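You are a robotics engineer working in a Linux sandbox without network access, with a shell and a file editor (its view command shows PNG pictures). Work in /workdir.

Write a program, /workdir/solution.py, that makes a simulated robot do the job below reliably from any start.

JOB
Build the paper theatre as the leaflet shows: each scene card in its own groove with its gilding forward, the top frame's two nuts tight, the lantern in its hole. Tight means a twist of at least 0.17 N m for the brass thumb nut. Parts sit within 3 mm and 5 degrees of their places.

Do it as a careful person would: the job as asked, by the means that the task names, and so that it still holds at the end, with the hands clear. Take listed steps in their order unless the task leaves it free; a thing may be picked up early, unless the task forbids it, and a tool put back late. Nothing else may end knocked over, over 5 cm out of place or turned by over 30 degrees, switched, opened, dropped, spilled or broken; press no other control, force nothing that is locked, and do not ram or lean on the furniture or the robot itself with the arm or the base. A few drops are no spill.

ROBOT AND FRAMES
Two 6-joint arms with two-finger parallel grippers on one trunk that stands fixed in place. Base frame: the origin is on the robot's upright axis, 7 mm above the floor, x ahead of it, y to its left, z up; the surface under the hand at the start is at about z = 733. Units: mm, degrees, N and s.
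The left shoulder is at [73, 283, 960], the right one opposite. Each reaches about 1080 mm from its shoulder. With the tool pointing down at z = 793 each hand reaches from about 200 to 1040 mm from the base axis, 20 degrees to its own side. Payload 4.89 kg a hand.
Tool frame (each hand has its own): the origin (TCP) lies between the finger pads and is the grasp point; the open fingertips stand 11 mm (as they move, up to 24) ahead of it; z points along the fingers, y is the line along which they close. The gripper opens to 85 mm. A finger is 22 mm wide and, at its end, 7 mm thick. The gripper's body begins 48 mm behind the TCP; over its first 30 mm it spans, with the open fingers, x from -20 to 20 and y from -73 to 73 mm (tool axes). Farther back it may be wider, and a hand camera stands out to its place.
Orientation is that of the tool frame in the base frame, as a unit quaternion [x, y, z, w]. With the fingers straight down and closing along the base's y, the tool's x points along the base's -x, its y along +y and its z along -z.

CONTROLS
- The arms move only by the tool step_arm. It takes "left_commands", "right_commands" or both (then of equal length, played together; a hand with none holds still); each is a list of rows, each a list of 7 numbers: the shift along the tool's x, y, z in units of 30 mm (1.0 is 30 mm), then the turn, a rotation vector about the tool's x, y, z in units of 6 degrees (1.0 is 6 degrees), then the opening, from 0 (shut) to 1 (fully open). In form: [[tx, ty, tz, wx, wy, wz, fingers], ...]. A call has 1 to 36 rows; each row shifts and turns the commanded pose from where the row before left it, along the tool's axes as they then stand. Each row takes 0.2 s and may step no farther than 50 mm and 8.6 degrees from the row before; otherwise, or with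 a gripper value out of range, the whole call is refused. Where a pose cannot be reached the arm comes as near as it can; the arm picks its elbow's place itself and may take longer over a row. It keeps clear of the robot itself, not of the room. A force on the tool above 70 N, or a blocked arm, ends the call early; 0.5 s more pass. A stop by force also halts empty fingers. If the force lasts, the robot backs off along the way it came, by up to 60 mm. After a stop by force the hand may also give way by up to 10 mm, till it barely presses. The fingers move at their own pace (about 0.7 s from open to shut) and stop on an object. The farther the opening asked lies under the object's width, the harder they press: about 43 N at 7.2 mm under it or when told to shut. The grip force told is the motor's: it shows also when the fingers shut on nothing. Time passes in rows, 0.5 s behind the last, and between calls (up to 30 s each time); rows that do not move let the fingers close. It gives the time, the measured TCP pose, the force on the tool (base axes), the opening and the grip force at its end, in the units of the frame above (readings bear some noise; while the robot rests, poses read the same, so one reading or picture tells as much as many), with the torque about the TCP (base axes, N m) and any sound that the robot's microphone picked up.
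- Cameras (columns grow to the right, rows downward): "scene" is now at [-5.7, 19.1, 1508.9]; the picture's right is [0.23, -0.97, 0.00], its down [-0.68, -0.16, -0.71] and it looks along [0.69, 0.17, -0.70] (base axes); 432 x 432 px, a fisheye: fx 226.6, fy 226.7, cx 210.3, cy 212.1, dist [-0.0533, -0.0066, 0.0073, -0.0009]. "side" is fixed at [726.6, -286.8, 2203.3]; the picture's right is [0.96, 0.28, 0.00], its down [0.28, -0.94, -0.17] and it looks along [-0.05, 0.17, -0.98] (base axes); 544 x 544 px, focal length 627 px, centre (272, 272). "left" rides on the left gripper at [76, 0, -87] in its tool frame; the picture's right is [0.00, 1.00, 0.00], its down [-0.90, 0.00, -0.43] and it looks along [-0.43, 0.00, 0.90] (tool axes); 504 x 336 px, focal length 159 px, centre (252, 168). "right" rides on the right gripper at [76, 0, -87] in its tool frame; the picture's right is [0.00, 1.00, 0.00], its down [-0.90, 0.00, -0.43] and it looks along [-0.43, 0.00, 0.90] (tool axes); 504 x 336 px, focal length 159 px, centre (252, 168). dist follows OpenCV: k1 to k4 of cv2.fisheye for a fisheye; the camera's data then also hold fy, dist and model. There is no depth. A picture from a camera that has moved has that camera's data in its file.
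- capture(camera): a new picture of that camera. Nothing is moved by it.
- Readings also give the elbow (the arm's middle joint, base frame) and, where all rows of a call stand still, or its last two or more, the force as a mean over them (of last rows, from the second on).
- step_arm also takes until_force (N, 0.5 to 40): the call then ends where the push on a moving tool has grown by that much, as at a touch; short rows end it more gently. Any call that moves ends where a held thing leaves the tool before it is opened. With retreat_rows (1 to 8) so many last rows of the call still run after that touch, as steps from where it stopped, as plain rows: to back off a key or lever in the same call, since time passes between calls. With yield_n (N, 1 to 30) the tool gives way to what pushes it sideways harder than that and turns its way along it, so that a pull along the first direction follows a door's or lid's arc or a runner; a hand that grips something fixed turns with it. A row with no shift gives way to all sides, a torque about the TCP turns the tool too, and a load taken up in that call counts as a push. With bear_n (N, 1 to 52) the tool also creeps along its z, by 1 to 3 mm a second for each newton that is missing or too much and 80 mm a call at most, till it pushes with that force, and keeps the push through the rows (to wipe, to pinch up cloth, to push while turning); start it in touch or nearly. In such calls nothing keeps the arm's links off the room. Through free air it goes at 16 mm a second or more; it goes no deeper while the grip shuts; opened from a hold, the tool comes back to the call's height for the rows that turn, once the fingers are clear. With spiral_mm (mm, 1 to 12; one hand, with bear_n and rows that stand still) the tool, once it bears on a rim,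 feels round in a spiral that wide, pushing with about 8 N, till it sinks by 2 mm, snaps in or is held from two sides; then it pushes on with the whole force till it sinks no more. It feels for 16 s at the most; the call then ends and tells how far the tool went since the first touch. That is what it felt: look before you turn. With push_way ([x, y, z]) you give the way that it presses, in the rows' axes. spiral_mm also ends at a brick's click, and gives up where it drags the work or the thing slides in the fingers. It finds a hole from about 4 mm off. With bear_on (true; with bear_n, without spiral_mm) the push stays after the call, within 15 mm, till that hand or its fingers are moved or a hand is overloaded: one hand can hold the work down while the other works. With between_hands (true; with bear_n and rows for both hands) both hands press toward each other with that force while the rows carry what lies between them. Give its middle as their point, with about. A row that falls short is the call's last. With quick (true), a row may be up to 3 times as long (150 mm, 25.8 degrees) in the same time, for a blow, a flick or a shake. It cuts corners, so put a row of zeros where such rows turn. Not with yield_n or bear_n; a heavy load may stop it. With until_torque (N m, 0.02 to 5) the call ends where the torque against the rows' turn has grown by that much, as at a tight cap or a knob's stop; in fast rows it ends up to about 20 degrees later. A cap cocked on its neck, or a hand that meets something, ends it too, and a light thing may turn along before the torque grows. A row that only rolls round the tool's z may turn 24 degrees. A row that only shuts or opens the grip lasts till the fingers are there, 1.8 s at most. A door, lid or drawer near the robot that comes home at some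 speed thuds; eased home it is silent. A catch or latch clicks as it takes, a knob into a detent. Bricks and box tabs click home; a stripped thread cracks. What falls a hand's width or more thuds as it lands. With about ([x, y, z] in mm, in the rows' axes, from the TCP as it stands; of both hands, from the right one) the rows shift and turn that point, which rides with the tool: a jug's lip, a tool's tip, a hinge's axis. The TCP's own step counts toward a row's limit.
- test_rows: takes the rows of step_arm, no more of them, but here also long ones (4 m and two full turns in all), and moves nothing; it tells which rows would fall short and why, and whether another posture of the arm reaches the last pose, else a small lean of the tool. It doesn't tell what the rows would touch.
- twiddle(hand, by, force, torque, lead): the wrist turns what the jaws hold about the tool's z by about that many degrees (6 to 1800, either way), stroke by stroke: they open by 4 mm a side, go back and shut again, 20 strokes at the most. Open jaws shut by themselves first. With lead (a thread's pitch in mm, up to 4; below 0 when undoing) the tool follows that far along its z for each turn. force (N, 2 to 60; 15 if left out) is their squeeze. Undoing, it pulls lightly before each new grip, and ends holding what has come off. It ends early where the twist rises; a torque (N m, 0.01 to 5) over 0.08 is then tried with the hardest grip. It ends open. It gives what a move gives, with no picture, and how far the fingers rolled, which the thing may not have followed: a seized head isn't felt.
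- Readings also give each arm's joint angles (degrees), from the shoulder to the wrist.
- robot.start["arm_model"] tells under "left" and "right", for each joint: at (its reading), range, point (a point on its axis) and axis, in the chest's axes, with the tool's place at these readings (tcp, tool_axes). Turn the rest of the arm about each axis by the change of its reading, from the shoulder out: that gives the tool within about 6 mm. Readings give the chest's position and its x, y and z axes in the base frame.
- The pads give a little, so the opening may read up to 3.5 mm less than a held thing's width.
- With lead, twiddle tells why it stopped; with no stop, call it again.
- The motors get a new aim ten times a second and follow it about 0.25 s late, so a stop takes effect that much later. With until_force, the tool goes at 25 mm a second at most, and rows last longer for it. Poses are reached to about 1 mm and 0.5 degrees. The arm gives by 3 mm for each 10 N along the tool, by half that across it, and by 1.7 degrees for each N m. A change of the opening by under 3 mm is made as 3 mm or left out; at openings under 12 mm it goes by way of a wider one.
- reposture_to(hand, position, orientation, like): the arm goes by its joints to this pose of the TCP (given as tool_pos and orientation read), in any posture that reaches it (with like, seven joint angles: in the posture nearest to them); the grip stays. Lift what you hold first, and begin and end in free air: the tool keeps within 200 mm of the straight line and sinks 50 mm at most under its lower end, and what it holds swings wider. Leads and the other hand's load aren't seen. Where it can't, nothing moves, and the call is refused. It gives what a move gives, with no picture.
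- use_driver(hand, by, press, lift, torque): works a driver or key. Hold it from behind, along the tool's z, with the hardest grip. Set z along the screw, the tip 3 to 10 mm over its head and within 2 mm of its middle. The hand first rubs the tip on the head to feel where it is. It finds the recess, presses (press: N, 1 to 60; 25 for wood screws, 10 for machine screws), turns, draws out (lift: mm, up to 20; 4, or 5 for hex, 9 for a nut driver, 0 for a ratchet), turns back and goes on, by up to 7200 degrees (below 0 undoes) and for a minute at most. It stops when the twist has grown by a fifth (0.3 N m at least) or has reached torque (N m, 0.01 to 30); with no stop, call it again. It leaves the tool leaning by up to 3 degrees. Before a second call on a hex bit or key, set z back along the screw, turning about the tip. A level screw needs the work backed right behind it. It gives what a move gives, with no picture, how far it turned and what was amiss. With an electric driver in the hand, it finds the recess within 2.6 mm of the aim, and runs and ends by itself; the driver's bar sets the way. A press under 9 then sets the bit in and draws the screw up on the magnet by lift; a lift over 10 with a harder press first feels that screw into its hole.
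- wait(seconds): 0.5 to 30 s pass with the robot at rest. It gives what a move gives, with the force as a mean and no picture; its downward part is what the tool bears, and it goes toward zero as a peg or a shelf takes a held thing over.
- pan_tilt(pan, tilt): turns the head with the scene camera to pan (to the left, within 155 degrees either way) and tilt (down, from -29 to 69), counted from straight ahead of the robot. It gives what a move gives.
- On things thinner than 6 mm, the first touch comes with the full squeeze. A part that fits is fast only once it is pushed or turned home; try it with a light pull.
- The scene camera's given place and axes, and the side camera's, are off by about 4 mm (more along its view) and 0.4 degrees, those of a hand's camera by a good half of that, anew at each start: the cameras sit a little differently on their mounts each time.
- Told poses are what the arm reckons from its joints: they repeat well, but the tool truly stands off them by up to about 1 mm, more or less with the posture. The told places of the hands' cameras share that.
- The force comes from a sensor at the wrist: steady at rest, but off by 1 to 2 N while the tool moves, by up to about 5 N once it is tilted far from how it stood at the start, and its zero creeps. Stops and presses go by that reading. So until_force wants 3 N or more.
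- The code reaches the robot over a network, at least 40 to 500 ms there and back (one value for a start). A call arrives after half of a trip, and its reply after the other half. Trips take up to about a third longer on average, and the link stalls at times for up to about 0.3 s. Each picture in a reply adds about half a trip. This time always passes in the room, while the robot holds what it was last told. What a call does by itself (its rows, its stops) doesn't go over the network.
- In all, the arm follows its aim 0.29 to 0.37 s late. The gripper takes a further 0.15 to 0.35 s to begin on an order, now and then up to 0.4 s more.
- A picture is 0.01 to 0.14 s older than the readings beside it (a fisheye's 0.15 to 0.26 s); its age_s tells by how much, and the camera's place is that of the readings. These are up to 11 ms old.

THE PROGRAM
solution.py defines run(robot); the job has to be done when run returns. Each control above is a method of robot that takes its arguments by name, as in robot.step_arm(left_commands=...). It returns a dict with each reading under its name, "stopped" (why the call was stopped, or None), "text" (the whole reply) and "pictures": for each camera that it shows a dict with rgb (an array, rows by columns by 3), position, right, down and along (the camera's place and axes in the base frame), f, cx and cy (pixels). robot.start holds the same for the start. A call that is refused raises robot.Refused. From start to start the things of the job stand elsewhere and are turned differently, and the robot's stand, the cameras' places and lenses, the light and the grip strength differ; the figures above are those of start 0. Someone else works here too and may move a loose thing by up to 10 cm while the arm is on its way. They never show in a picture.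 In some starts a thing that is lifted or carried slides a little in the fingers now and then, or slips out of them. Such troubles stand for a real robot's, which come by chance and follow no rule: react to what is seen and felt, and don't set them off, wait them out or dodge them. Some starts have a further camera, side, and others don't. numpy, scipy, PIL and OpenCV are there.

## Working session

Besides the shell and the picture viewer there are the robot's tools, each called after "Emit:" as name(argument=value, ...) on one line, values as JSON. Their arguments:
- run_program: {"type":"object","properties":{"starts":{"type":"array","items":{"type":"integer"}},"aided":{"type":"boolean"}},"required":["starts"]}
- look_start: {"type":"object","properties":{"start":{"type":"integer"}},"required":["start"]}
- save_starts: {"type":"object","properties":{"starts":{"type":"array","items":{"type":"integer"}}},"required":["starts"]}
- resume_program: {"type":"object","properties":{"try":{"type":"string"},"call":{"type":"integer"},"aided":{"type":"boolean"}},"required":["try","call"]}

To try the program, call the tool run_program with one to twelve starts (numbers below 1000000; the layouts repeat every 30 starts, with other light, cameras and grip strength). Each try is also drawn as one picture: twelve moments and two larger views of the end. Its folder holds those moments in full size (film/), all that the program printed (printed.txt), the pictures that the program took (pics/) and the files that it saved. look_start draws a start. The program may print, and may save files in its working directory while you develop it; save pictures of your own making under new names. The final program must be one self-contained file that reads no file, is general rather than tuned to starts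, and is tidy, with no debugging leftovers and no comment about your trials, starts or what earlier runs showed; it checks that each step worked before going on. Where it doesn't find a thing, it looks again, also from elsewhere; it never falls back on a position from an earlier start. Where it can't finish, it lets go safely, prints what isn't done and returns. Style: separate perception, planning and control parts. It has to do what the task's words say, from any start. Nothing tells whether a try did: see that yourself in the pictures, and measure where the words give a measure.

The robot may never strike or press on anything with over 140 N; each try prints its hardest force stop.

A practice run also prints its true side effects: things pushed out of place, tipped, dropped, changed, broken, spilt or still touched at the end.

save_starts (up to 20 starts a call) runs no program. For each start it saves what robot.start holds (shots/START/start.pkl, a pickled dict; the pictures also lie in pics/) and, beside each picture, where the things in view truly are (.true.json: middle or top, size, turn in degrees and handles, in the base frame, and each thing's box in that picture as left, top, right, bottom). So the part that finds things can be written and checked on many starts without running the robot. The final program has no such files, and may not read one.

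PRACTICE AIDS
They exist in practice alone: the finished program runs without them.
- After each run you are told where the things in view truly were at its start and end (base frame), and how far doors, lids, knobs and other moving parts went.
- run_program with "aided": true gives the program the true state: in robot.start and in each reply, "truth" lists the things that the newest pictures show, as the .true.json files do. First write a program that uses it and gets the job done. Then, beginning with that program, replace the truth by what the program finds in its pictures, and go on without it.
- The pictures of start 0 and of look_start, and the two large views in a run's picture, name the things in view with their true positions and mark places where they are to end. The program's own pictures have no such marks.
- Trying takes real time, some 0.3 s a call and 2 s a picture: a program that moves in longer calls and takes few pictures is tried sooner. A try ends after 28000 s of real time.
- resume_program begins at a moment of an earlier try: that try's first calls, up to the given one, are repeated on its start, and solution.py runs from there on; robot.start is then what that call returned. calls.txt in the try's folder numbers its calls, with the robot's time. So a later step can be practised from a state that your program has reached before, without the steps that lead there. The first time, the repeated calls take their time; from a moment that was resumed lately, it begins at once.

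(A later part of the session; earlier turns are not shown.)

View /workdir/tmp/a.png

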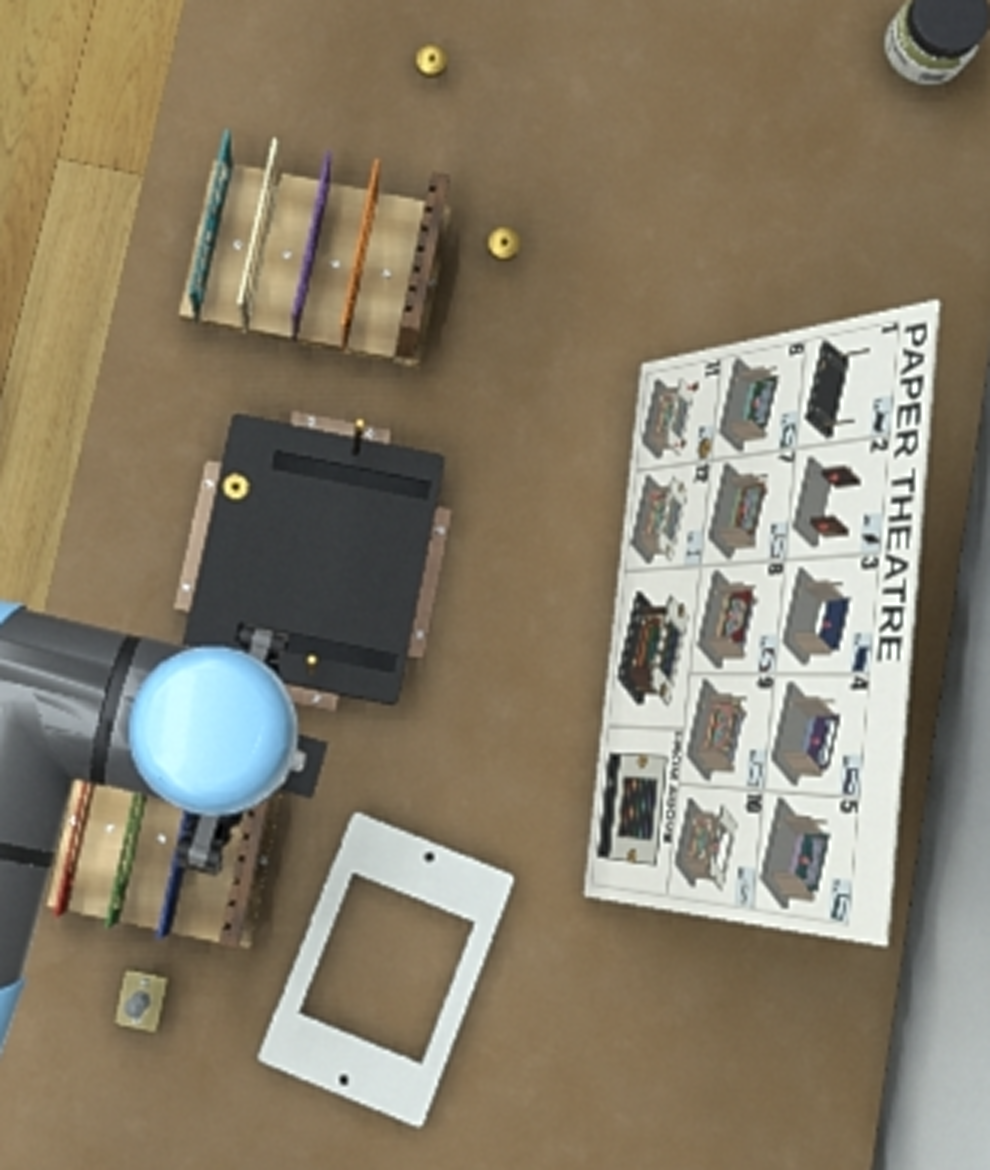

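View /workdir/tmp/b.png

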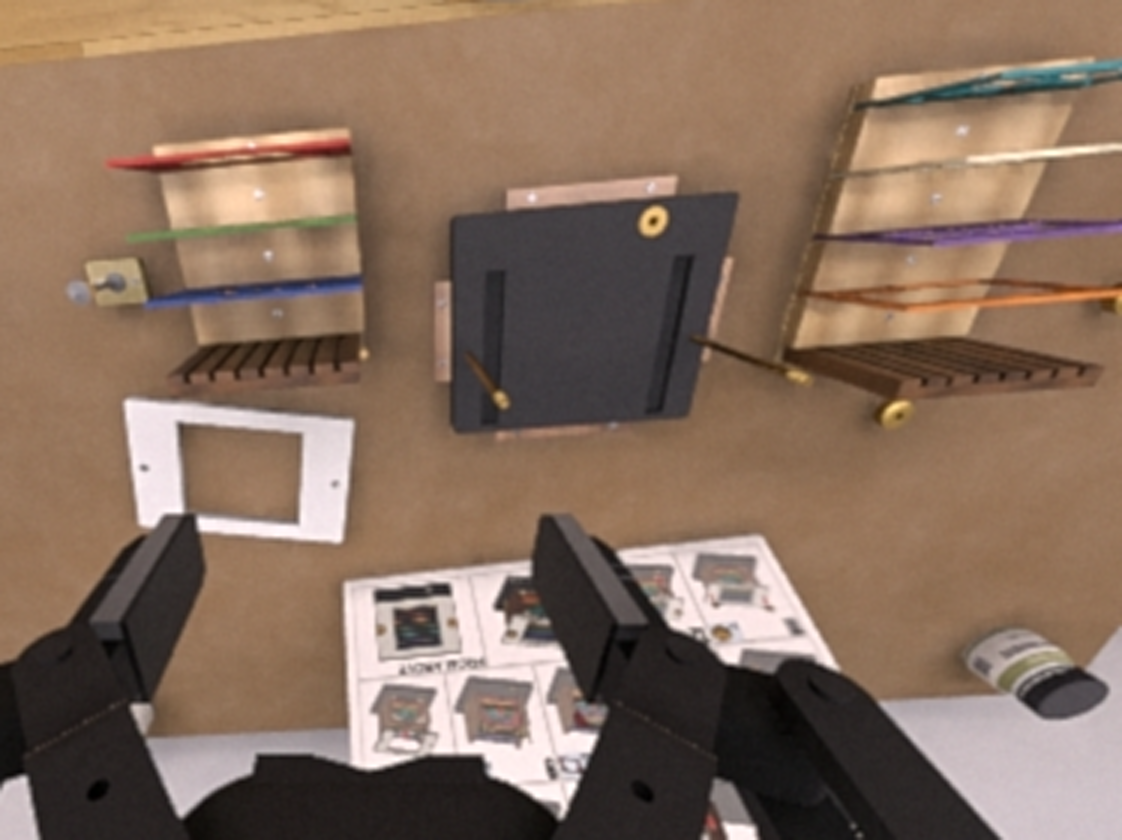

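View /workdir/tmp/c.png

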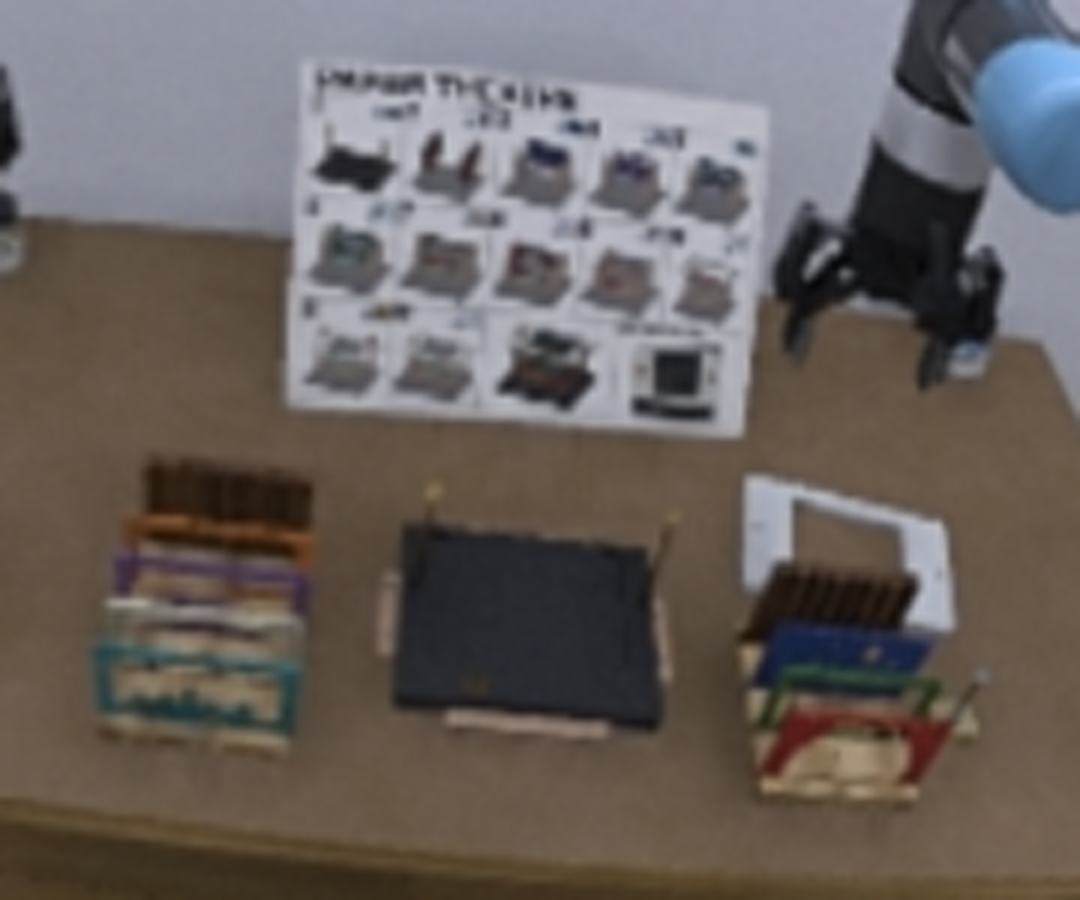

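```bash
cd /workdir; cat > lib0.py <<'E'
import numpy as np, cv2, pickle
from scipy.spatial.transform import Rotation as Rot
def unit(v):
    v=np.asarray(v,float); return v/np.linalg.norm(v)
def Rz(a): return Rot.from_euler('z',a,degrees=True).as_matrix()
def Ry(a): return Rot.from_euler('y',a,degrees=True).as_matrix()
def Rx(a): return Rot.from_euler('x',a,degrees=True).as_matrix()
DOWN=np.diag([-1.,1,-1])
def down(yaw,pitch=0): return Rz(yaw)@Ry(-pitch)@DOWN   # pitch>0: fingers lean forward
CAMP=np.array([76.,0,-87])
class Bot:
    def __init__(s,robot):
        s.r=robot; s.last=dict(robot.start); s.g={h:min(1,s.last[h+'_grip_width']/85) for h in('left','right')}; s.n=0; s.shots=[]
    def upd(s,rep):
        s.last.update(rep); return rep
    def pose(s,h):
        return np.array(s.last[h+'_tool_pos'],float),Rot.from_quat(s.last[h+'_orientation']).as_matrix()
    def rows(s,h,p1,R1,g,step=45,turn=8):
        p0,R0=s.pose(h)
        rv=Rot.from_matrix(R0.T@R1).as_rotvec(degrees=True)
        n=int(max(1,np.ceil(np.linalg.norm(p1-p0)/step),np.ceil(np.linalg.norm(rv)/turn)))
        dR=Rot.from_rotvec(rv/n,degrees=True).as_matrix(); R=R0; rows=[]
        for i in range(n):
            rows.append([*(R.T@(p1-p0)/n/30),*(rv/n/6),g]); R=R@dR
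        return [[float(x) for x in r] for r in rows]
    def move(s,h,p,R=None,g=None,step=45,turn=8,hold=0,**kw):
        if R is None: R=s.pose(h)[1]
        if g is not None: s.g[h]=g
        rows=s.rows(h,np.array(p,float),R,s.g[h],step,turn)+[[0]*6+[s.g[h]]]*hold
        for i in range(0,len(rows),36):
            rep=s.upd(s.r.step_arm(**{h+'_commands':rows[i:i+36]},**kw))
            if rep['stopped']: print('stopped',rep['stopped']); break
        q,Q=s.pose(h)
        print(h,'->',np.round(p,1),'err',np.round(q-p,1),round(np.degrees(Rot.from_matrix(Q.T@R).magnitude()),2),'F',rep[h+'_wrist_force'],'w',rep[h+'_grip_width'],'t',rep['time_s'],list(rep.get('pictures',{})))
        return rep
    def snap(s,h,name):
        rep=s.upd(s.r.capture(camera=h)); pic=dict(rep['pictures'][h])
        pic['name']=name; pic['truth']=rep.get('truth')
        if h!='scene' and h!='side': pic['tool']=s.pose(h); pic['w']=s.last[h+'_grip_width']
        s.shots.append(pic); cv2.imwrite(f'v_{name}.png',pic['rgb'][...,::-1]); pickle.dump(s.shots,open('shots.pkl','wb'))
        return pic
    def cam_to(s,h,c,R,**kw):
        return s.move(h,np.array(c,float)-R@CAMP,R,**kw)
E
cat lib0.py > solution.py; cat >> solution.py <<'E'
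def run(robot):
    b=Bot(robot)
    print(robot.start.get('truth'))
    lc=np.array([1010,-59,866.]); Y=Rz(8)
    n=Y@unit([-265,0,193]); up=Y@unit([193,0,265]); lf=Y@np.array([0,1.,0])
    R=down(8,45)
    b.move('right',[673,-257,1100],R)
    print(b.last['text'])
    b.cam_to('right',lc+n*260,R); b.snap('right','leaf_all')
    for j,v in enumerate((85,0,-85)):
        for i,u in enumerate((160,80,0,-80,-160)):
            b.cam_to('right',lc+n*135+up*v+lf*u,down(8,62)); b.snap('right',f'leaf_{j}{i}')
    print(b.last['text'])
E
```

```text
(no output)
```

```bash
cd /workdir; sed -i 's/n\*135+up\*v+lf\*u,down(8,62)/n*132+up*v+lf*u,down(8,52)/' solution.py; tail -5 solution.py
```

```text
    b.cam_to('right',lc+n*260,R); b.snap('right','leaf_all')
    for j,v in enumerate((85,0,-85)):
        for i,u in enumerate((160,80,0,-80,-160)):
            b.cam_to('right',lc+n*132+up*v+lf*u,down(8,52)); b.snap('right',f'leaf_{j}{i}')
    print(b.last['text'])
```

Emit:
run_program(starts=[0], aided=true)

```text
start 0: the program ran to its end; ended at 30 s after 33 calls; force stops 7, the hardest at 122 N; side effects: paper theatre leaflet is still touched; picture: runs/004_start0/film.png
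truly, at the start (base frame, mm): grooved wall middle [695.0, 148.0, 786.0], turned -175.0 degrees; grooved wall middle [693.0, -324.0, 786.0], turned -175.0 degrees; sky scene card middle [644.0, -328.0, 781.0], turned -85.0 degrees; hill scene card middle [607.0, 140.0, 781.0], turned -85.0 degrees; town scene card middle [527.0, 134.0, 781.0], turned -85.0 degrees; forest scene card middle [605.0, -331.0, 781.0], turned -85.0 degrees; fence scene card middle [646.0, 144.0, 781.0], turned -85.0 degrees; curtain scene card middle [566.0, -334.0, 781.0], turned -85.0 degrees; arch scene card middle [566.0, 137.0, 781.0], turned -85.0 degrees; top frame middle [816.0, -374.0, 738.0], turned -96.0 degrees; toy street lantern middle [645.0, -448.0, 772.0], turned -85.0 degrees; brass thumb nut middle [752.0, 199.0, 740.0], turned 108.0 degrees; brass thumb nut middle [654.0, 334.0, 740.0], turned 66.0 degrees; theatre plinth middle [676.0, -90.0, 797.0], turned -85.0 degrees; leaflet middle [1010.0, -59.0, 866.0], turned -82.0 degrees
truly, at the end (base frame, mm): grooved wall middle [695.0, 148.0, 786.0], turned -175.0 degrees; grooved wall middle [693.0, -324.0, 786.0], turned -175.0 degrees; sky scene card middle [644.0, -328.0, 781.0], turned -85.0 degrees; hill scene card middle [607.0, 140.0, 781.0], turned -85.0 degrees; town scene card middle [527.0, 134.0, 781.0], turned -85.0 degrees; forest scene card middle [605.0, -331.0, 781.0], turned -85.0 degrees; fence scene card middle [646.0, 144.0, 781.0], turned -85.0 degrees; curtain scene card middle [566.0, -334.0, 781.0], turned -85.0 degrees; arch scene card middle [566.0, 137.0, 781.0], turned -85.0 degrees; top frame middle [798.0, -440.0, 738.0], turned -116.0 degrees; toy street lantern middle [645.0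, -448.0, 772.0], turned -85.0 degrees; brass thumb nut middle [752.0, 199.0, 740.0], turned 108.0 degrees; brass thumb nut middle [654.0, 334.0, 740.0], turned 66.0 degrees; leaflet middle [900.0, -92.0, 866.0], turned -82.0 degrees; theatre plinth middle [676.0, -90.0, 797.0], turned -85.0 degrees
7] err [-51.2  20.4  -1.2] 1.8 F [0.0, 0.0, 0.0] w 85.2 t 7.8 []
right -> [1068.1  -50.8 1018.7] err [-33.1  49.3  -1.8] 0.7 F [-0.3, 0.5, 0.1] w 85.2 t 9.2 []
right -> [1079.2 -130.1 1018.7] err [ 0.3  1.1 -0.2] 0.17 F [-0.5, 0.2, 0.2] w 85.2 t 11.8 []
right -> [1090.4 -209.3 1018.7] err [-0.7 -0.9 -0. ] 0.12 F [0.0, 0.1, 0.0] w 85.2 t 13.3 []
right -> [996.3 100.6 950. ] err [  7.7 -37.2  39.8] 0.45 F [5.5, -15.5, 46.1] w 87.2 t 16.2 []
stopped stopped in row 2 (right hand): the force on the tool passed its limit at 95 N (the readings are from after the stop); the commanded pose is now the measured one
right -> [1007.4   21.4  950. ] err [-6.6 38.3 40.6] 0.82 F [1.4, -0.9, 4.2] w 85.2 t 17.7 []
right -> [1018.6  -57.8  950. ] err [-4.4 13.  40.8] 1.1 F [0.3, 24.4, 62.4] w 85.5 t 19.3 []
stopped stopped in row 2 (right hand): the force on the tool passed its limit at 82 N (the readings are from after the stop); the commanded pose is now the measured one
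right -> [1029.7 -137.   950. ] err [-13.9  85.4  40.6] 0.12 F [-1.5, -0.6, 5.6] w 85.5 t 20.5 []
right -> [1040.8 -216.2  950. ] err [-5.6 13.3 40.6] 1.15 F [-1.2, 25.9, 63.8] w 86.0 t 22.3 []
stopped stopped in row 2 (right hand): the force on the tool passed its limit at 96 N (the readings are from after the stop); the commanded pose is now the measured one
right -> [946.7  93.7 881.3] err [  89.8 -295.7  109.7] 0.63 F [1.5, -1.5, 3.5] w 85.2 t 23.6 []
stopped stopped in row 4 (right hand): the force on the tool passed its limit at 105 N (the readings are from after the stop); the commanded pose is now the measured one
right -> [957.9  14.5 881.3] err [  50.8 -140.1  109.6] 0.73 F [1.1, -1.4, 3.3] w 85.2 t 25.2 []
stopped stopped in row 3 (right hand): the force on the tool passed its limit at 85 N (the readings are from after the stop); the commanded pose is now the measured one
right -> [969.  -64.8 881.3] err [ 28.3 -45.6 110.9] 3.04 F [-2.6, 0.1, 4.7] w 85.2 t 26.7 []
stopped stopped in row 3 (right hand): the force on the tool passed its limit at 103 N (the readings are from after the stop); the commanded pose is now the measured one
right -> [ 980.1 -144.   881.3] err [ 11.8  26.4 111.1] 2.68 F [-0.9, -0.3, 4.3] w 85.2 t 28.1 []
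stopped stopped in row 4 (right hand): the force on the tool passed its limit at 122 N (the readings are from after the stop); the commanded pose is now the measured one
right -> [ 991.3 -223.2  881.3] err [ -0.2  74.5 110.8] 3.04 F [0.2, -1.4, 6.3] w 85.5 t 29.8 []
taken
```

```bash
cd /workdir; ls runs/004_start0 runs/004_start0/*/ | head -100; cut -c1-400 runs/004_start0/printed.txt | head -60; cat runs/004_start0/calls.txt | cut -c1-200 | head
```

```text
runs/004_start0:
calls.txt
film
film.png
pics
printed.txt
shots.pkl
solution.py
v_leaf_00.png
v_leaf_01.png
v_leaf_02.png
v_leaf_03.png
v_leaf_04.png
v_leaf_10.png
v_leaf_11.png
v_leaf_12.png
v_leaf_13.png
v_leaf_14.png
v_leaf_20.png
v_leaf_21.png
v_leaf_22.png
v_leaf_23.png
v_leaf_24.png
v_leaf_all.png

runs/004_start0/film/:
00_0s.png
01_7s.png
02_7s.png
03_12s.png
04_12s.png
05_18s.png
06_18s.png
07_24s.png
08_24s.png
09_30s.png
10_30s.png
11_30s.png

runs/004_start0/pics/:
000_left.json
000_left.png
000_right.json
000_right.png
000_scene.json
000_scene.png
000_side.json
000_side.png
003_right.json
003_right.png
006_right.json
006_right.png
008_right.json
008_right.png
010_right.json
010_right.png
013_right.json
013_right.png
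015_right.json
015_right.png
017_right.json
017_right.png
020_right.json
020_right.png
022_right.json
022_right.png
024_right.json
024_right.png
026_right.json
026_right.png
029_right.json
029_right.png
031_right.json
031_right.png
033_right.json
033_right.png
035_right.json
035_right.png
038_right.json
038_right.png
[{'name': 'grooved wall', 'centre': [695.0, 148.0, 786.0], 'size': [14.0, 124.0, 96.0], 'yaw': -175.0, 'tilt': 0, 'foot_top_z': [738.0, 834.0]}, {'name': 'grooved wall', 'centre': [693.0, -324.0, 786.0], 'size': [14.0, 124.0, 96.0], 'yaw': -175.0, 'tilt': 0, 'foot_top_z': [738.0, 834.0]}, {'name': 'sky scene card', 'centre': [644.0, -328.0, 781.0], 'size': [134.0, 3.0, 86.0], 'yaw': -85.0, 'tilt':
right -> [ 673 -257 1100] err [-0.3 -0.2  0.7] 0.13 F [-0.2, 0.3, -0.2] w 85.2 t 2.0 []
time_s: 2.0
left_tool_pos: [626.6, 339.6, 1076.7]
left_orientation: [0.001, 1.0, -0.002, 0.0]
left_wrist_force: [-0.6, 0.0, 0.2]
left_moment: [-0.01, -0.09, -0.01]
left_grip_width: 85.2
left_gripper_force: 0.0
left_joint angles: [-5.6, 9.3, 0.0, 89.6, 98.9, 89.8, -5.7]
left_elbow: [129.0, 420.1, 1379.0]
right_tool_pos: [672.7, -257.2, 1100.7]
right_orientation: [-0.064, 0.922, 0.026, 0.381]
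right_wrist_force: [-0.2, 0.3, -0.2]
right_moment: [-0.05, -0.07, 0.01]
right_grip_width: 85.2
right_gripper_force: 0.0
right_joint angles: [0.7, 3.6, 0.0, 114.1, 162.5, 84.9, -5.1]
right_elbow: [87.0, -413.1, 1384.1]
right joints allow a turn about the tool's z of: [180.0, -170.0]
chest position: [0.0, 0.2, 960.1]
chest axes: [[1.0, -0.0001, 0.0], [0.0001, 1.0, 0.0], [0.0, 0.0, 1.0]]
head pan, tilt: [13.4, 44.5]
right -> [ 916.   -72.2 1011.3] err [-0.1  1.  -0.2] 0.22 F [-0.3, -0.1, 0.3] w 85.2 t 4.5 []
right -> [1045.8  107.6 1018.7] err [-41.6 -56.7  -1.2] 1.95 F [-0.2, 0.4, -0.1] w 85.2 t 6.6 []
right -> [1057.    28.4 1018.7] err [-51.2  20.4  -1.2] 1.8 F [0.0, 0.0, 0.0] w 85.2 t 7.8 []
right -> [1068.1  -50.8 1018.7] err [-33.1  49.3  -1.8] 0.7 F [-0.3, 0.5, 0.1] w 85.2 t 9.2 []
right -> [1079.2 -130.1 1018.7] err [ 0.3  1.1 -0.2] 0.17 F [-0.5, 0.2, 0.2] w 85.2 t 11.8 []
right -> [1090.4 -209.3 1018.7] err [-0.7 -0.9 -0. ] 0.12 F [0.0, 0.1, 0.0] w 85.2 t 13.3 []
right -> [996.3 100.6 950. ] err [  7.7 -37.2  39.8] 0.45 F [5.5, -15.5, 46.1] w 87.2 t 16.2 []
stopped stopped in row 2 (right hand): the force on the tool passed its limit at 95 N (the readings are from after the stop); the commanded pose is now the measured one
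right -> [1007.4   21.4  950. ] err [-6.6 38.3 40.6] 0.82 F [1.4, -0.9, 4.2] w 85.2 t 17.7 []
right -> [1018.6  -57.8  950. ] err [-4.4 13.  40.8] 1.1 F [0.3, 24.4, 62.4] w 85.5 t 19.3 []
stopped stopped in row 2 (right hand): the force on the tool passed its limit at 82 N (the readings are from after the stop); the commanded pose is now the measured one
right -> [1029.7 -137.   950. ] err [-13.9  85.4  40.6] 0.12 F [-1.5, -0.6, 5.6] w 85.5 t 20.5 []
right -> [1040.8 -216.2  950. ] err [-5.6 13.3 40.6] 1.15 F [-1.2, 25.9, 63.8] w 86.0 t 22.3 []
stopped stopped in row 2 (right hand): the force on the tool passed its limit at 96 N (the readings are from after the stop); the commanded pose is now the measured one
right -> [946.7  93.7 881.3] err [  89.8 -295.7  109.7] 0.63 F [1.5, -1.5, 3.5] w 85.2 t 23.6 []
stopped stopped in row 4 (right hand): the force on the tool passed its limit at 105 N (the readings are from after the stop); the commanded pose is now the measured one
right -> [957.9  14.5 881.3] err [  50.8 -140.1  109.6] 0.73 F [1.1, -1.4, 3.3] w 85.2 t 25.2 []
stopped stopped in row 3 (right hand): the force on the tool passed its limit at 85 N (the readings are from after the stop); the commanded pose is now the measured one
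right -> [969.  -64.8 881.3] err [ 28.3 -45.6 110.9] 3.04 F [-2.6, 0.1, 4.7] w 85.2 t 26.7 []
stopped stopped in row 3 (right hand): the force on the tool passed its limit at 103 N (the readings are from after the stop); the commanded pose is now the measured one
right -> [ 980.1 -144.   881.3] err [ 11.8  26.4 111.1] 2.68 F [-0.9, -0.3, 4.3] w 85.2 t 28.1 []
stopped stopped in row 4 (right hand): the force on the tool passed its limit at 122 N (the readings are from after the stop); the commanded pose is now the measured one
right -> [ 991.3 -223.2  881.3] err [ -0.2  74.5 110.8] 3.04 F [0.2, -1.4, 6.3] w 85.5 t 29.8 []
taken
1 2.0 s step_arm
2 4.5 s step_arm
3 4.7 s capture
4 6.6 s step_arm
5 6.7 s capture
6 7.8 s step_arm
7 7.9 s capture
8 9.2 s step_arm
9 9.3 s capture
10 11.8 s step_arm
```

View /workdir/runs/004_start0/film.png

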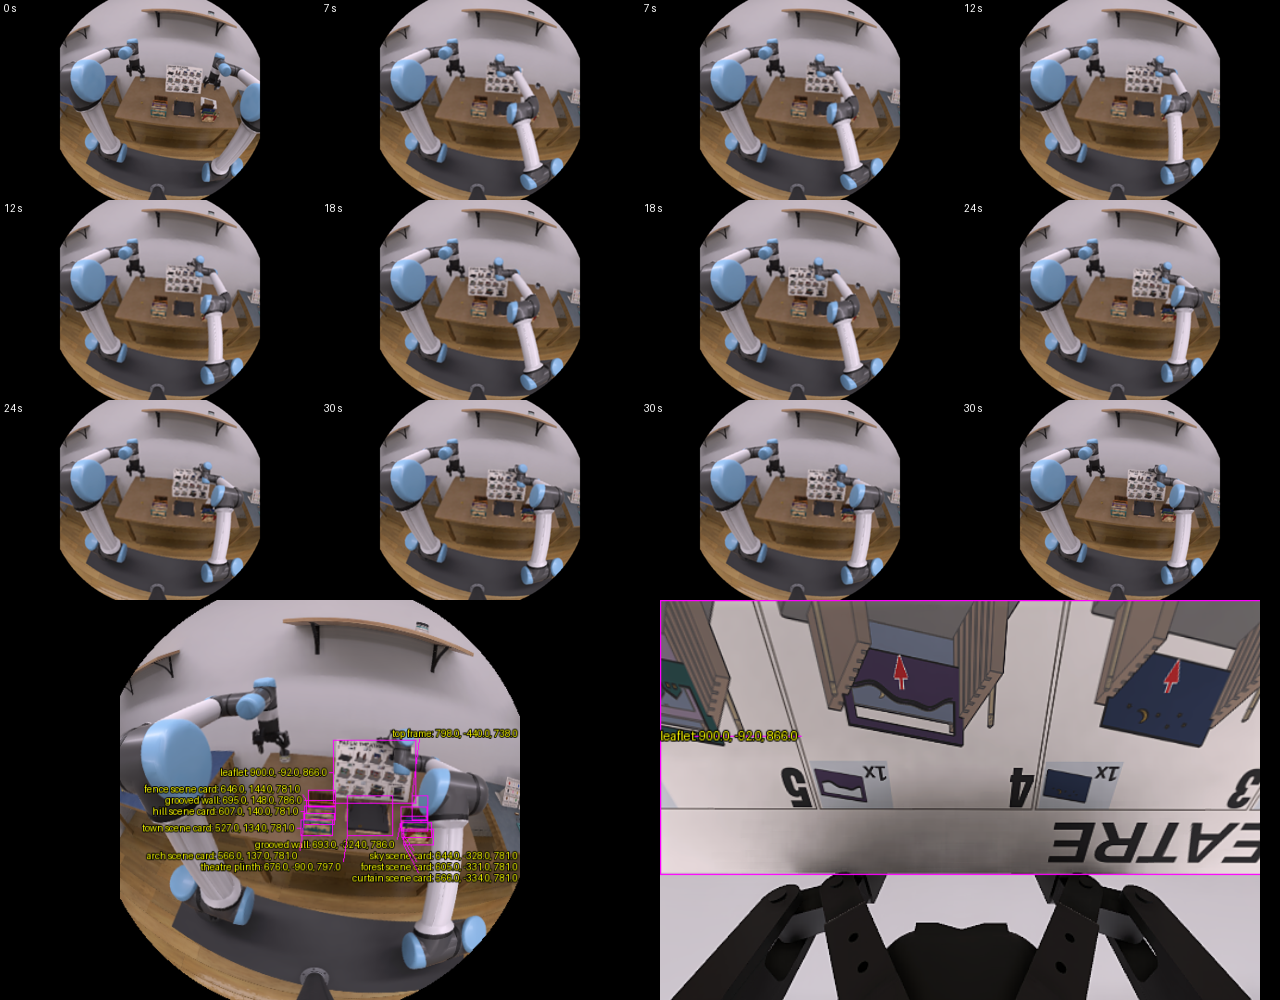

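```bash
cd /workdir; cat > sheet.py <<'E'
import sys,cv2,numpy as np
# sheet.py out cols scale rot files...
out,cols,s,rot=sys.argv[1],int(sys.argv[2]),float(sys.argv[3]),int(sys.argv[4])
ims=[]
for f in sys.argv[5:]:
    im=cv2.imread(f)
    if rot: im=im[::-1,::-1].copy()
    im=cv2.resize(im,None,fx=s,fy=s,interpolation=cv2.INTER_CUBIC if s>1 else cv2.INTER_AREA)
    cv2.putText(im,f.split('/')[-1],(3,12),0,.45,(0,255,255),1); ims.append(im)
H=max(i.shape[0] for i in ims);W=max(i.shape[1] for i in ims)
rows=(len(ims)+cols-1)//cols
S=np.zeros((rows*H,cols*W,3),np.uint8)
for k,i in enumerate(ims): S[k//cols*H:k//cols*H+i.shape[0],k%cols*W:k%cols*W+i.shape[1]]=i
cv2.imwrite(out,S)
E
python3 sheet.py tmp/a.png 2 1.5 1 runs/004_start0/v_leaf_{all,00,03,04}.png; grep -A3 -i '"leaflet"' -o shots/7/pics/*.true.json | head -3; python3 -c "
import json
for s in (7,8,9,23):
  for t in json.load(open(f'shots/{s}/pics/000_scene.true.json'))['things']:
    if t['name']=='leaflet': print(s,t)"
```

```text
shots/7/pics/000_left.true.json:"leaflet"
--
shots/7/pics/000_right.true.json:"leaflet"
7 {'name': 'leaflet', 'centre': [859.0, -179.0, 882.0], 'size': [420.0, 193.0, 265.0], 'yaw': -75.0, 'tilt': 0, 'foot_top_z': [749.0, 1014.0], 'box': [129, 110, 230, 198]}
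8 {'name': 'leaflet', 'centre': [926.0, -11.0, 868.0], 'size': [420.0, 193.0, 265.0], 'yaw': -72.0, 'tilt': 0, 'foot_top_z': [735.0, 1001.0], 'box': [175, 116, 267, 184]}
9 {'name': 'leaflet', 'centre': [931.0, -121.0, 881.0], 'size': [420.0, 193.0, 265.0], 'yaw': -80.0, 'tilt': 0, 'foot_top_z': [748.0, 1013.0], 'box': [103, 130, 201, 215]}
23 {'name': 'leaflet', 'centre': [898.0, -243.0, 879.0], 'size': [420.0, 193.0, 265.0], 'yaw': -97.0, 'tilt': 0, 'foot_top_z': [746.0, 1012.0], 'box': [199, 117, 289, 182]}
```

View /workdir/tmp/a.png

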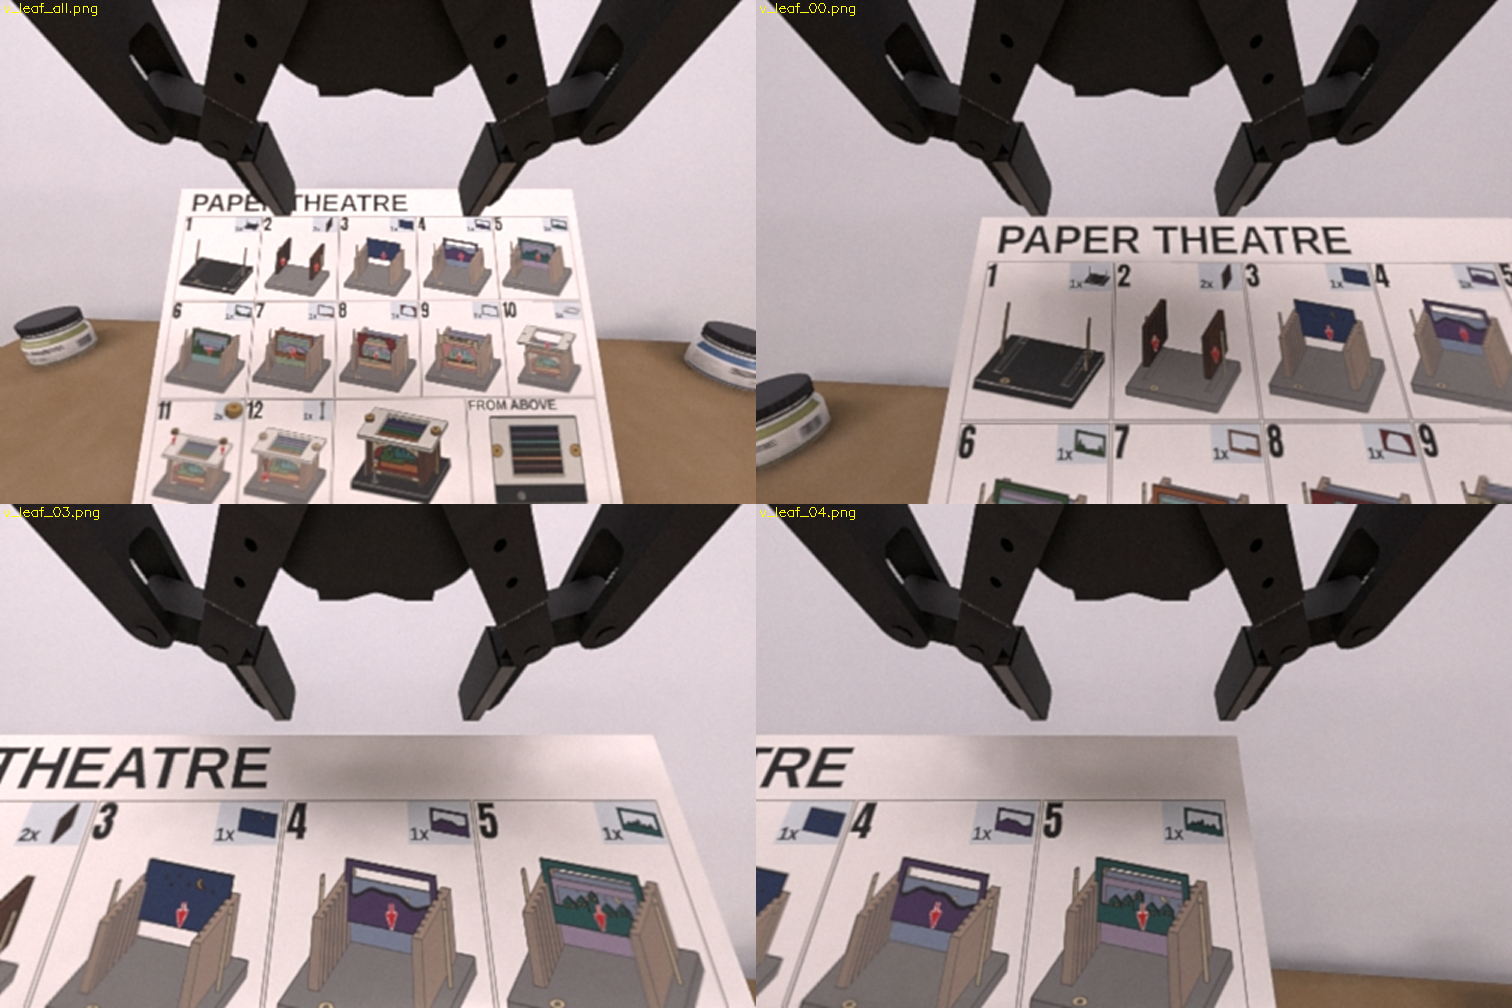

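```bash
cd /workdir; python3 - <<'E'
s=open('lib0.py').read()
s=s.replace("s.n=0; s.shots=[]","s.n=0; s.shots=[]; s.cmd={h:s.pose(h) for h in ('left','right')}")
s=s.replace("        p0,R0=s.pose(h)\n","        p0,R0=s.cmd[h]\n")
s=s.replace("if R is None: R=s.pose(h)[1]","if R is None: R=s.cmd[h][1]")
s=s.replace("""        for i in range(0,len(rows),36):
""","""        s.cmd[h]=(np.array(p,float),R)
        for i in range(0,len(rows),36):
""")
s=s.replace("print('stopped',rep['stopped']); break","print('stopped',rep['stopped']); s.cmd[h]=s.pose(h); break")
open('lib0.py','w').write(s)
E
cat lib0.py > solution.py; cat >> solution.py <<'E'
def run(robot):
    b=Bot(robot)
    Y=Rz(8); lc=np.array([1010,-59,866.])+Y@[-29.5,0,0]
    n=Y@unit([-265,0,134]); up=Y@unit([134,0,265]); lf=Y@np.array([0,1.,0])
    b.move('right',[673,-257,1100],down(8,45))
    for j,v in enumerate((10,-75)):
        for i,u in enumerate((120,40,-40,-140) if j==0 else (-150,-50,50,140)):
            if j==0 and i==0: b.cam_to('right',lc+n*240+up*v+lf*u,down(8,58))
            b.cam_to('right',lc+n*135+up*v+lf*u,down(8,58)); b.snap('right',f'leaf_{j}{i}')
    b.cam_to('right',lc+n*260,down(8,58))
    P=np.array([676,-90,733.]); Y=Rz(5)
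    def W(*a): return P+Y@np.array(a,float)
    b.move('right',W(50,0,250),down(5,0))
    b.move('right',W(76,0,170),down(5,0)); b.snap('right','pl_top')
    b.move('right',W(30,0,60),down(5,0)); b.snap('right','pl_low')
    b.move('right',W(-20,0,60),down(5,0)); b.snap('right','pl_low2')
    b.move('right',W(-100,0,60),down(5,30)); b.snap('right','pl_front')
    b.move('right',W(-100,0,180),down(5,0))
    b.move('right',W(-60,-235,180),down(5,0))
    for k,x in enumerate((-130,-90,-50,-10,40,90)):
        b.move('right',W(x,-235,120),down(5,0)); b.snap('right',f'rr{k}')
    b.move('right',W(160,-295,120),down(5,0)); b.snap('right',f'frame')
    b.move('right',W(-40,-355,120),down(5,0)); b.snap('right',f'lant')
    b.move('right',W(-160,-355,120),down(5,0))
    b.move('right',W(-110,-355,50),down(5,30)); b.snap('right',f'lant2')
    b.move('right',W(-160,-355,150),down(5,0))
    b.move('right',W(-170,-235,150),down(5,30))
    b.move('right',W(-170,-235,70),down(5,30)); b.snap('right',f'rfront')
    b.move('right',W(-170,-235,250),down(5,0))
    b.move('right',W(-100,-400,250),down(5,0))
    b.move('left',W(-130,235,180),down(5,0))
    for k,x in enumerate((-130,-90,-50,-10,40,90,130)):
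        b.move('left',W(x,235,120),down(5,0)); b.snap('left',f'lr{k}')
    b.move('left',W(15,424,120),down(5,0))
    b.move('left',W(15,424,30),down(5,0)); b.snap('left',f'nut')
    b.move('left',W(15,424,40),down(5,40)); b.snap('left',f'nut2')
    b.move('left',W(-170,424,150),down(5,30))
    b.move('left',W(-170,235,150),down(5,30))
    b.move('left',W(-170,235,70),down(5,30)); b.snap('left',f'lfront')
    b.move('left',W(-170,235,200),down(5,0))
E
```

```text
(no output)
```

Emit:
run_program(starts=[0], aided=true)

```text
start 0: the program ran to its end; ended at 81 s after 80 calls; force stops 1, the hardest at 99 N; side effects: none; picture: runs/005_start0/film.png
truly, at the start (base frame, mm): grooved wall middle [695.0, 148.0, 786.0], turned -175.0 degrees; grooved wall middle [693.0, -324.0, 786.0], turned -175.0 degrees; sky scene card middle [644.0, -328.0, 781.0], turned -85.0 degrees; hill scene card middle [607.0, 140.0, 781.0], turned -85.0 degrees; town scene card middle [527.0, 134.0, 781.0], turned -85.0 degrees; forest scene card middle [605.0, -331.0, 781.0], turned -85.0 degrees; fence scene card middle [646.0, 144.0, 781.0], turned -85.0 degrees; curtain scene card middle [566.0, -334.0, 781.0], turned -85.0 degrees; arch scene card middle [566.0, 137.0, 781.0], turned -85.0 degrees; top frame middle [816.0, -374.0, 738.0], turned -96.0 degrees; toy street lantern middle [645.0, -448.0, 772.0], turned -85.0 degrees; brass thumb nut middle [752.0, 199.0, 740.0], turned 108.0 degrees; brass thumb nut middle [654.0, 334.0, 740.0], turned 66.0 degrees; theatre plinth middle [676.0, -90.0, 797.0], turned -85.0 degrees; leaflet middle [1010.0, -59.0, 866.0], turned -82.0 degrees
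truly, at the end (base frame, mm): grooved wall middle [695.0, 148.0, 786.0], turned -175.0 degrees; grooved wall middle [693.0, -324.0, 786.0], turned -175.0 degrees; sky scene card middle [644.0, -328.0, 781.0], turned -85.0 degrees; hill scene card middle [607.0, 140.0, 781.0], turned -85.0 degrees; town scene card middle [527.0, 134.0, 781.0], turned -85.0 degrees; forest scene card middle [605.0, -331.0, 781.0], turned -85.0 degrees; fence scene card middle [646.0, 144.0, 781.0], turned -85.0 degrees; curtain scene card middle [563.0, -330.0, 781.0], turned -85.0 degrees; arch scene card middle [566.0, 137.0, 781.0], turned -85.0 degrees; top frame middle [816.0, -374.0, 738.0], turned -96.0 degrees; toy street lantern middle [645.0, -448.0, 772.0], turned -85.0 degrees; brass thumb nut middle [752.0, 199.0, 740.0], turned 108.0 degrees; brass thumb nut middle [654.0, 334.0, 740.0], turned 66.0 degrees; theatre plinth middle [676.0, -89.0, 797.0], turned -85.0 degrees
4  0. ] 0.26 F [-0.3, -0.3, -0.2] w 85.2 t 37.4 []
right -> [ 786.1 -316.3  853. ] err [0.5 0.4 0.7] 0.33 F [0.0, -0.1, 0.2] w 85.2 t 38.8 []
right -> [ 861.1 -369.9  853. ] err [-0.3 -0.7  0.8] 0.26 F [0.2, 0.0, 0.1] w 85.2 t 40.4 []
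right -> [ 667.1 -447.1  853. ] err [-0.4 -0.8  0.3] 0.26 F [0.2, 0.2, 0.1] w 85.2 t 42.4 []
right -> [ 547.5 -457.6  853. ] err [0.1 0.1 0.6] 0.26 F [0.1, 0.0, 0.0] w 85.2 t 44.0 []
stopped stopped in row 4 (right hand): the force on the tool passed its limit at 99 N (the readings are from after the stop); the commanded pose is now the measured one
right -> [ 597.4 -453.2  783. ] err [-8.  -1.9 16. ] 5.97 F [-0.4, -1.4, 4.8] w 85.2 t 45.6 []
right -> [ 547.5 -457.6  883. ] err [-0.   0.6 -1. ] 0.3 F [0.0, -0.1, -0.4] w 85.2 t 47.4 []
right -> [ 527.1 -338.9  883. ] err [-0.   0.8 -1.5] 0.52 F [-0.1, -0.4, -0.2] w 85.2 t 49.0 []
right -> [ 527.1 -338.9  803. ] err [-0.7  0.8 -1.7] 0.38 F [-0.5, 0.1, -0.3] w 85.2 t 50.2 []
right -> [ 527.1 -338.9  983. ] err [-0.9  1.3 -0.9] 0.37 F [0.5, 0.2, 0.0] w 85.2 t 52.0 []
right -> [ 611.2 -497.2  983. ] err [-0.   1.6 -0.6] 0.17 F [-0.3, -0.3, 0.4] w 85.2 t 53.5 []
left -> [526.  132.8 913. ] err [-0.6  0.3 -0.7] 0.44 F [0.3, 0.1, 0.5] w 85.2 t 55.7 []
left -> [526.  132.8 853. ] err [-0.5  0.5 -0.6] 0.23 F [0.1, 0.1, 0.7] w 85.2 t 56.9 []
left -> [565.9 136.3 853. ] err [-0.3  0.7 -1. ] 0.16 F [-0.3, 0.4, 0.0] w 85.2 t 58.1 []
left -> [605.7 139.7 853. ] err [-0.3  1.1 -0.7] 0.2 F [0.4, 0.2, 0.0] w 85.2 t 59.4 []
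left -> [645.6 143.2 853. ] err [-0.5  0.7 -0.3] 0.23 F [-0.4, -0.4, 0.1] w 85.2 t 60.7 []
left -> [695.4 147.6 853. ] err [-0.3  0.5 -0.4] 0.2 F [-0.2, 0.1, 0.2] w 85.2 t 62.1 []
left -> [745.2 151.9 853. ] err [-0.8  0.6 -0.3] 0.2 F [0.1, 0.0, -0.2] w 85.2 t 63.5 []
left -> [785.  155.4 853. ] err [-0.   0.9 -0.2] 0.3 F [-0.3, 0.3, 0.0] w 85.2 t 64.7 []
left -> [654.  333.7 853. ] err [-0.2  0.7 -0.8] 0.2 F [0.2, 0.2, 0.2] w 85.2 t 67.6 []
left -> [654.  333.7 763. ] err [-0.6  1.1 -0.4] 0.2 F [0.1, 0.2, 0.1] w 85.2 t 69.6 []
left -> [654.  333.7 773. ] err [-0.8  1.4  0.3] 0.33 F [-2.4, -0.6, 0.7] w 85.2 t 71.8 []
left -> [469.7 317.6 883. ] err [ 0.   0.8 -0.1] 0.11 F [-1.8, -1.2, 0.7] w 85.2 t 74.7 []
left -> [486.2 129.3 883. ] err [-0.2  1.4 -0.3] 0.23 F [-2.2, -0.4, 1.2] w 85.2 t 77.3 []
left -> [486.2 129.3 803. ] err [ 0.   1.2 -1.1] 0.14 F [-1.7, -0.7, 1.2] w 85.2 t 78.5 []
left -> [486.2 129.3 933. ] err [-0.6  1.6 -0.2] 0.37 F [-0.1, -0.2, 0.2] w 85.2 t 80.4 []
```

```bash
cd /workdir; cat > leafrect.py <<'E'
import pickle,numpy as np,cv2
from lib0 import *
S=pickle.load(open('runs/005_start0/shots.pkl','rb'))
Y=Rz(8); lc=np.array([1010,-59,866.])+Y@[-29.5,0,0]
n=Y@unit([-265,0,134]); up=Y@unit([134,0,265]); lf=Y@np.array([0,1.,0])
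k=3.6
u,v=np.meshgrid(215-np.arange(int(430*k))/k,60-np.arange(int(210*k))/k)
P=lc+u[...,None]*lf+v[...,None]*up
best=np.full(u.shape,1e9); out=np.zeros(u.shape+(3,),np.uint8)
for p in S:
    if not p['name'].startswith('leaf'): continue
    d=P-p['position']; z=d@p['along']; x=p['cx']+p['f']*(d@p['right'])/z; y=p['cy']+p['f']*(d@p['down'])/z
    im=cv2.remap(p['rgb'],x.astype('f4'),y.astype('f4'),cv2.INTER_CUBIC)
    c=np.linalg.norm(d,axis=2); c[(x<1)|(x>502)|(y<1)|(y>190)]=1e9
    m=c<best; out[m]=im[m]; best[m]=c[m]
cv2.imwrite('tmp/a.png',out[...,::-1])
E
python3 leafrect.py; python3 sheet.py tmp/b.png 2 1.6 1 runs/005_start0/v_pl_*.png
```

```text
(no output)
```

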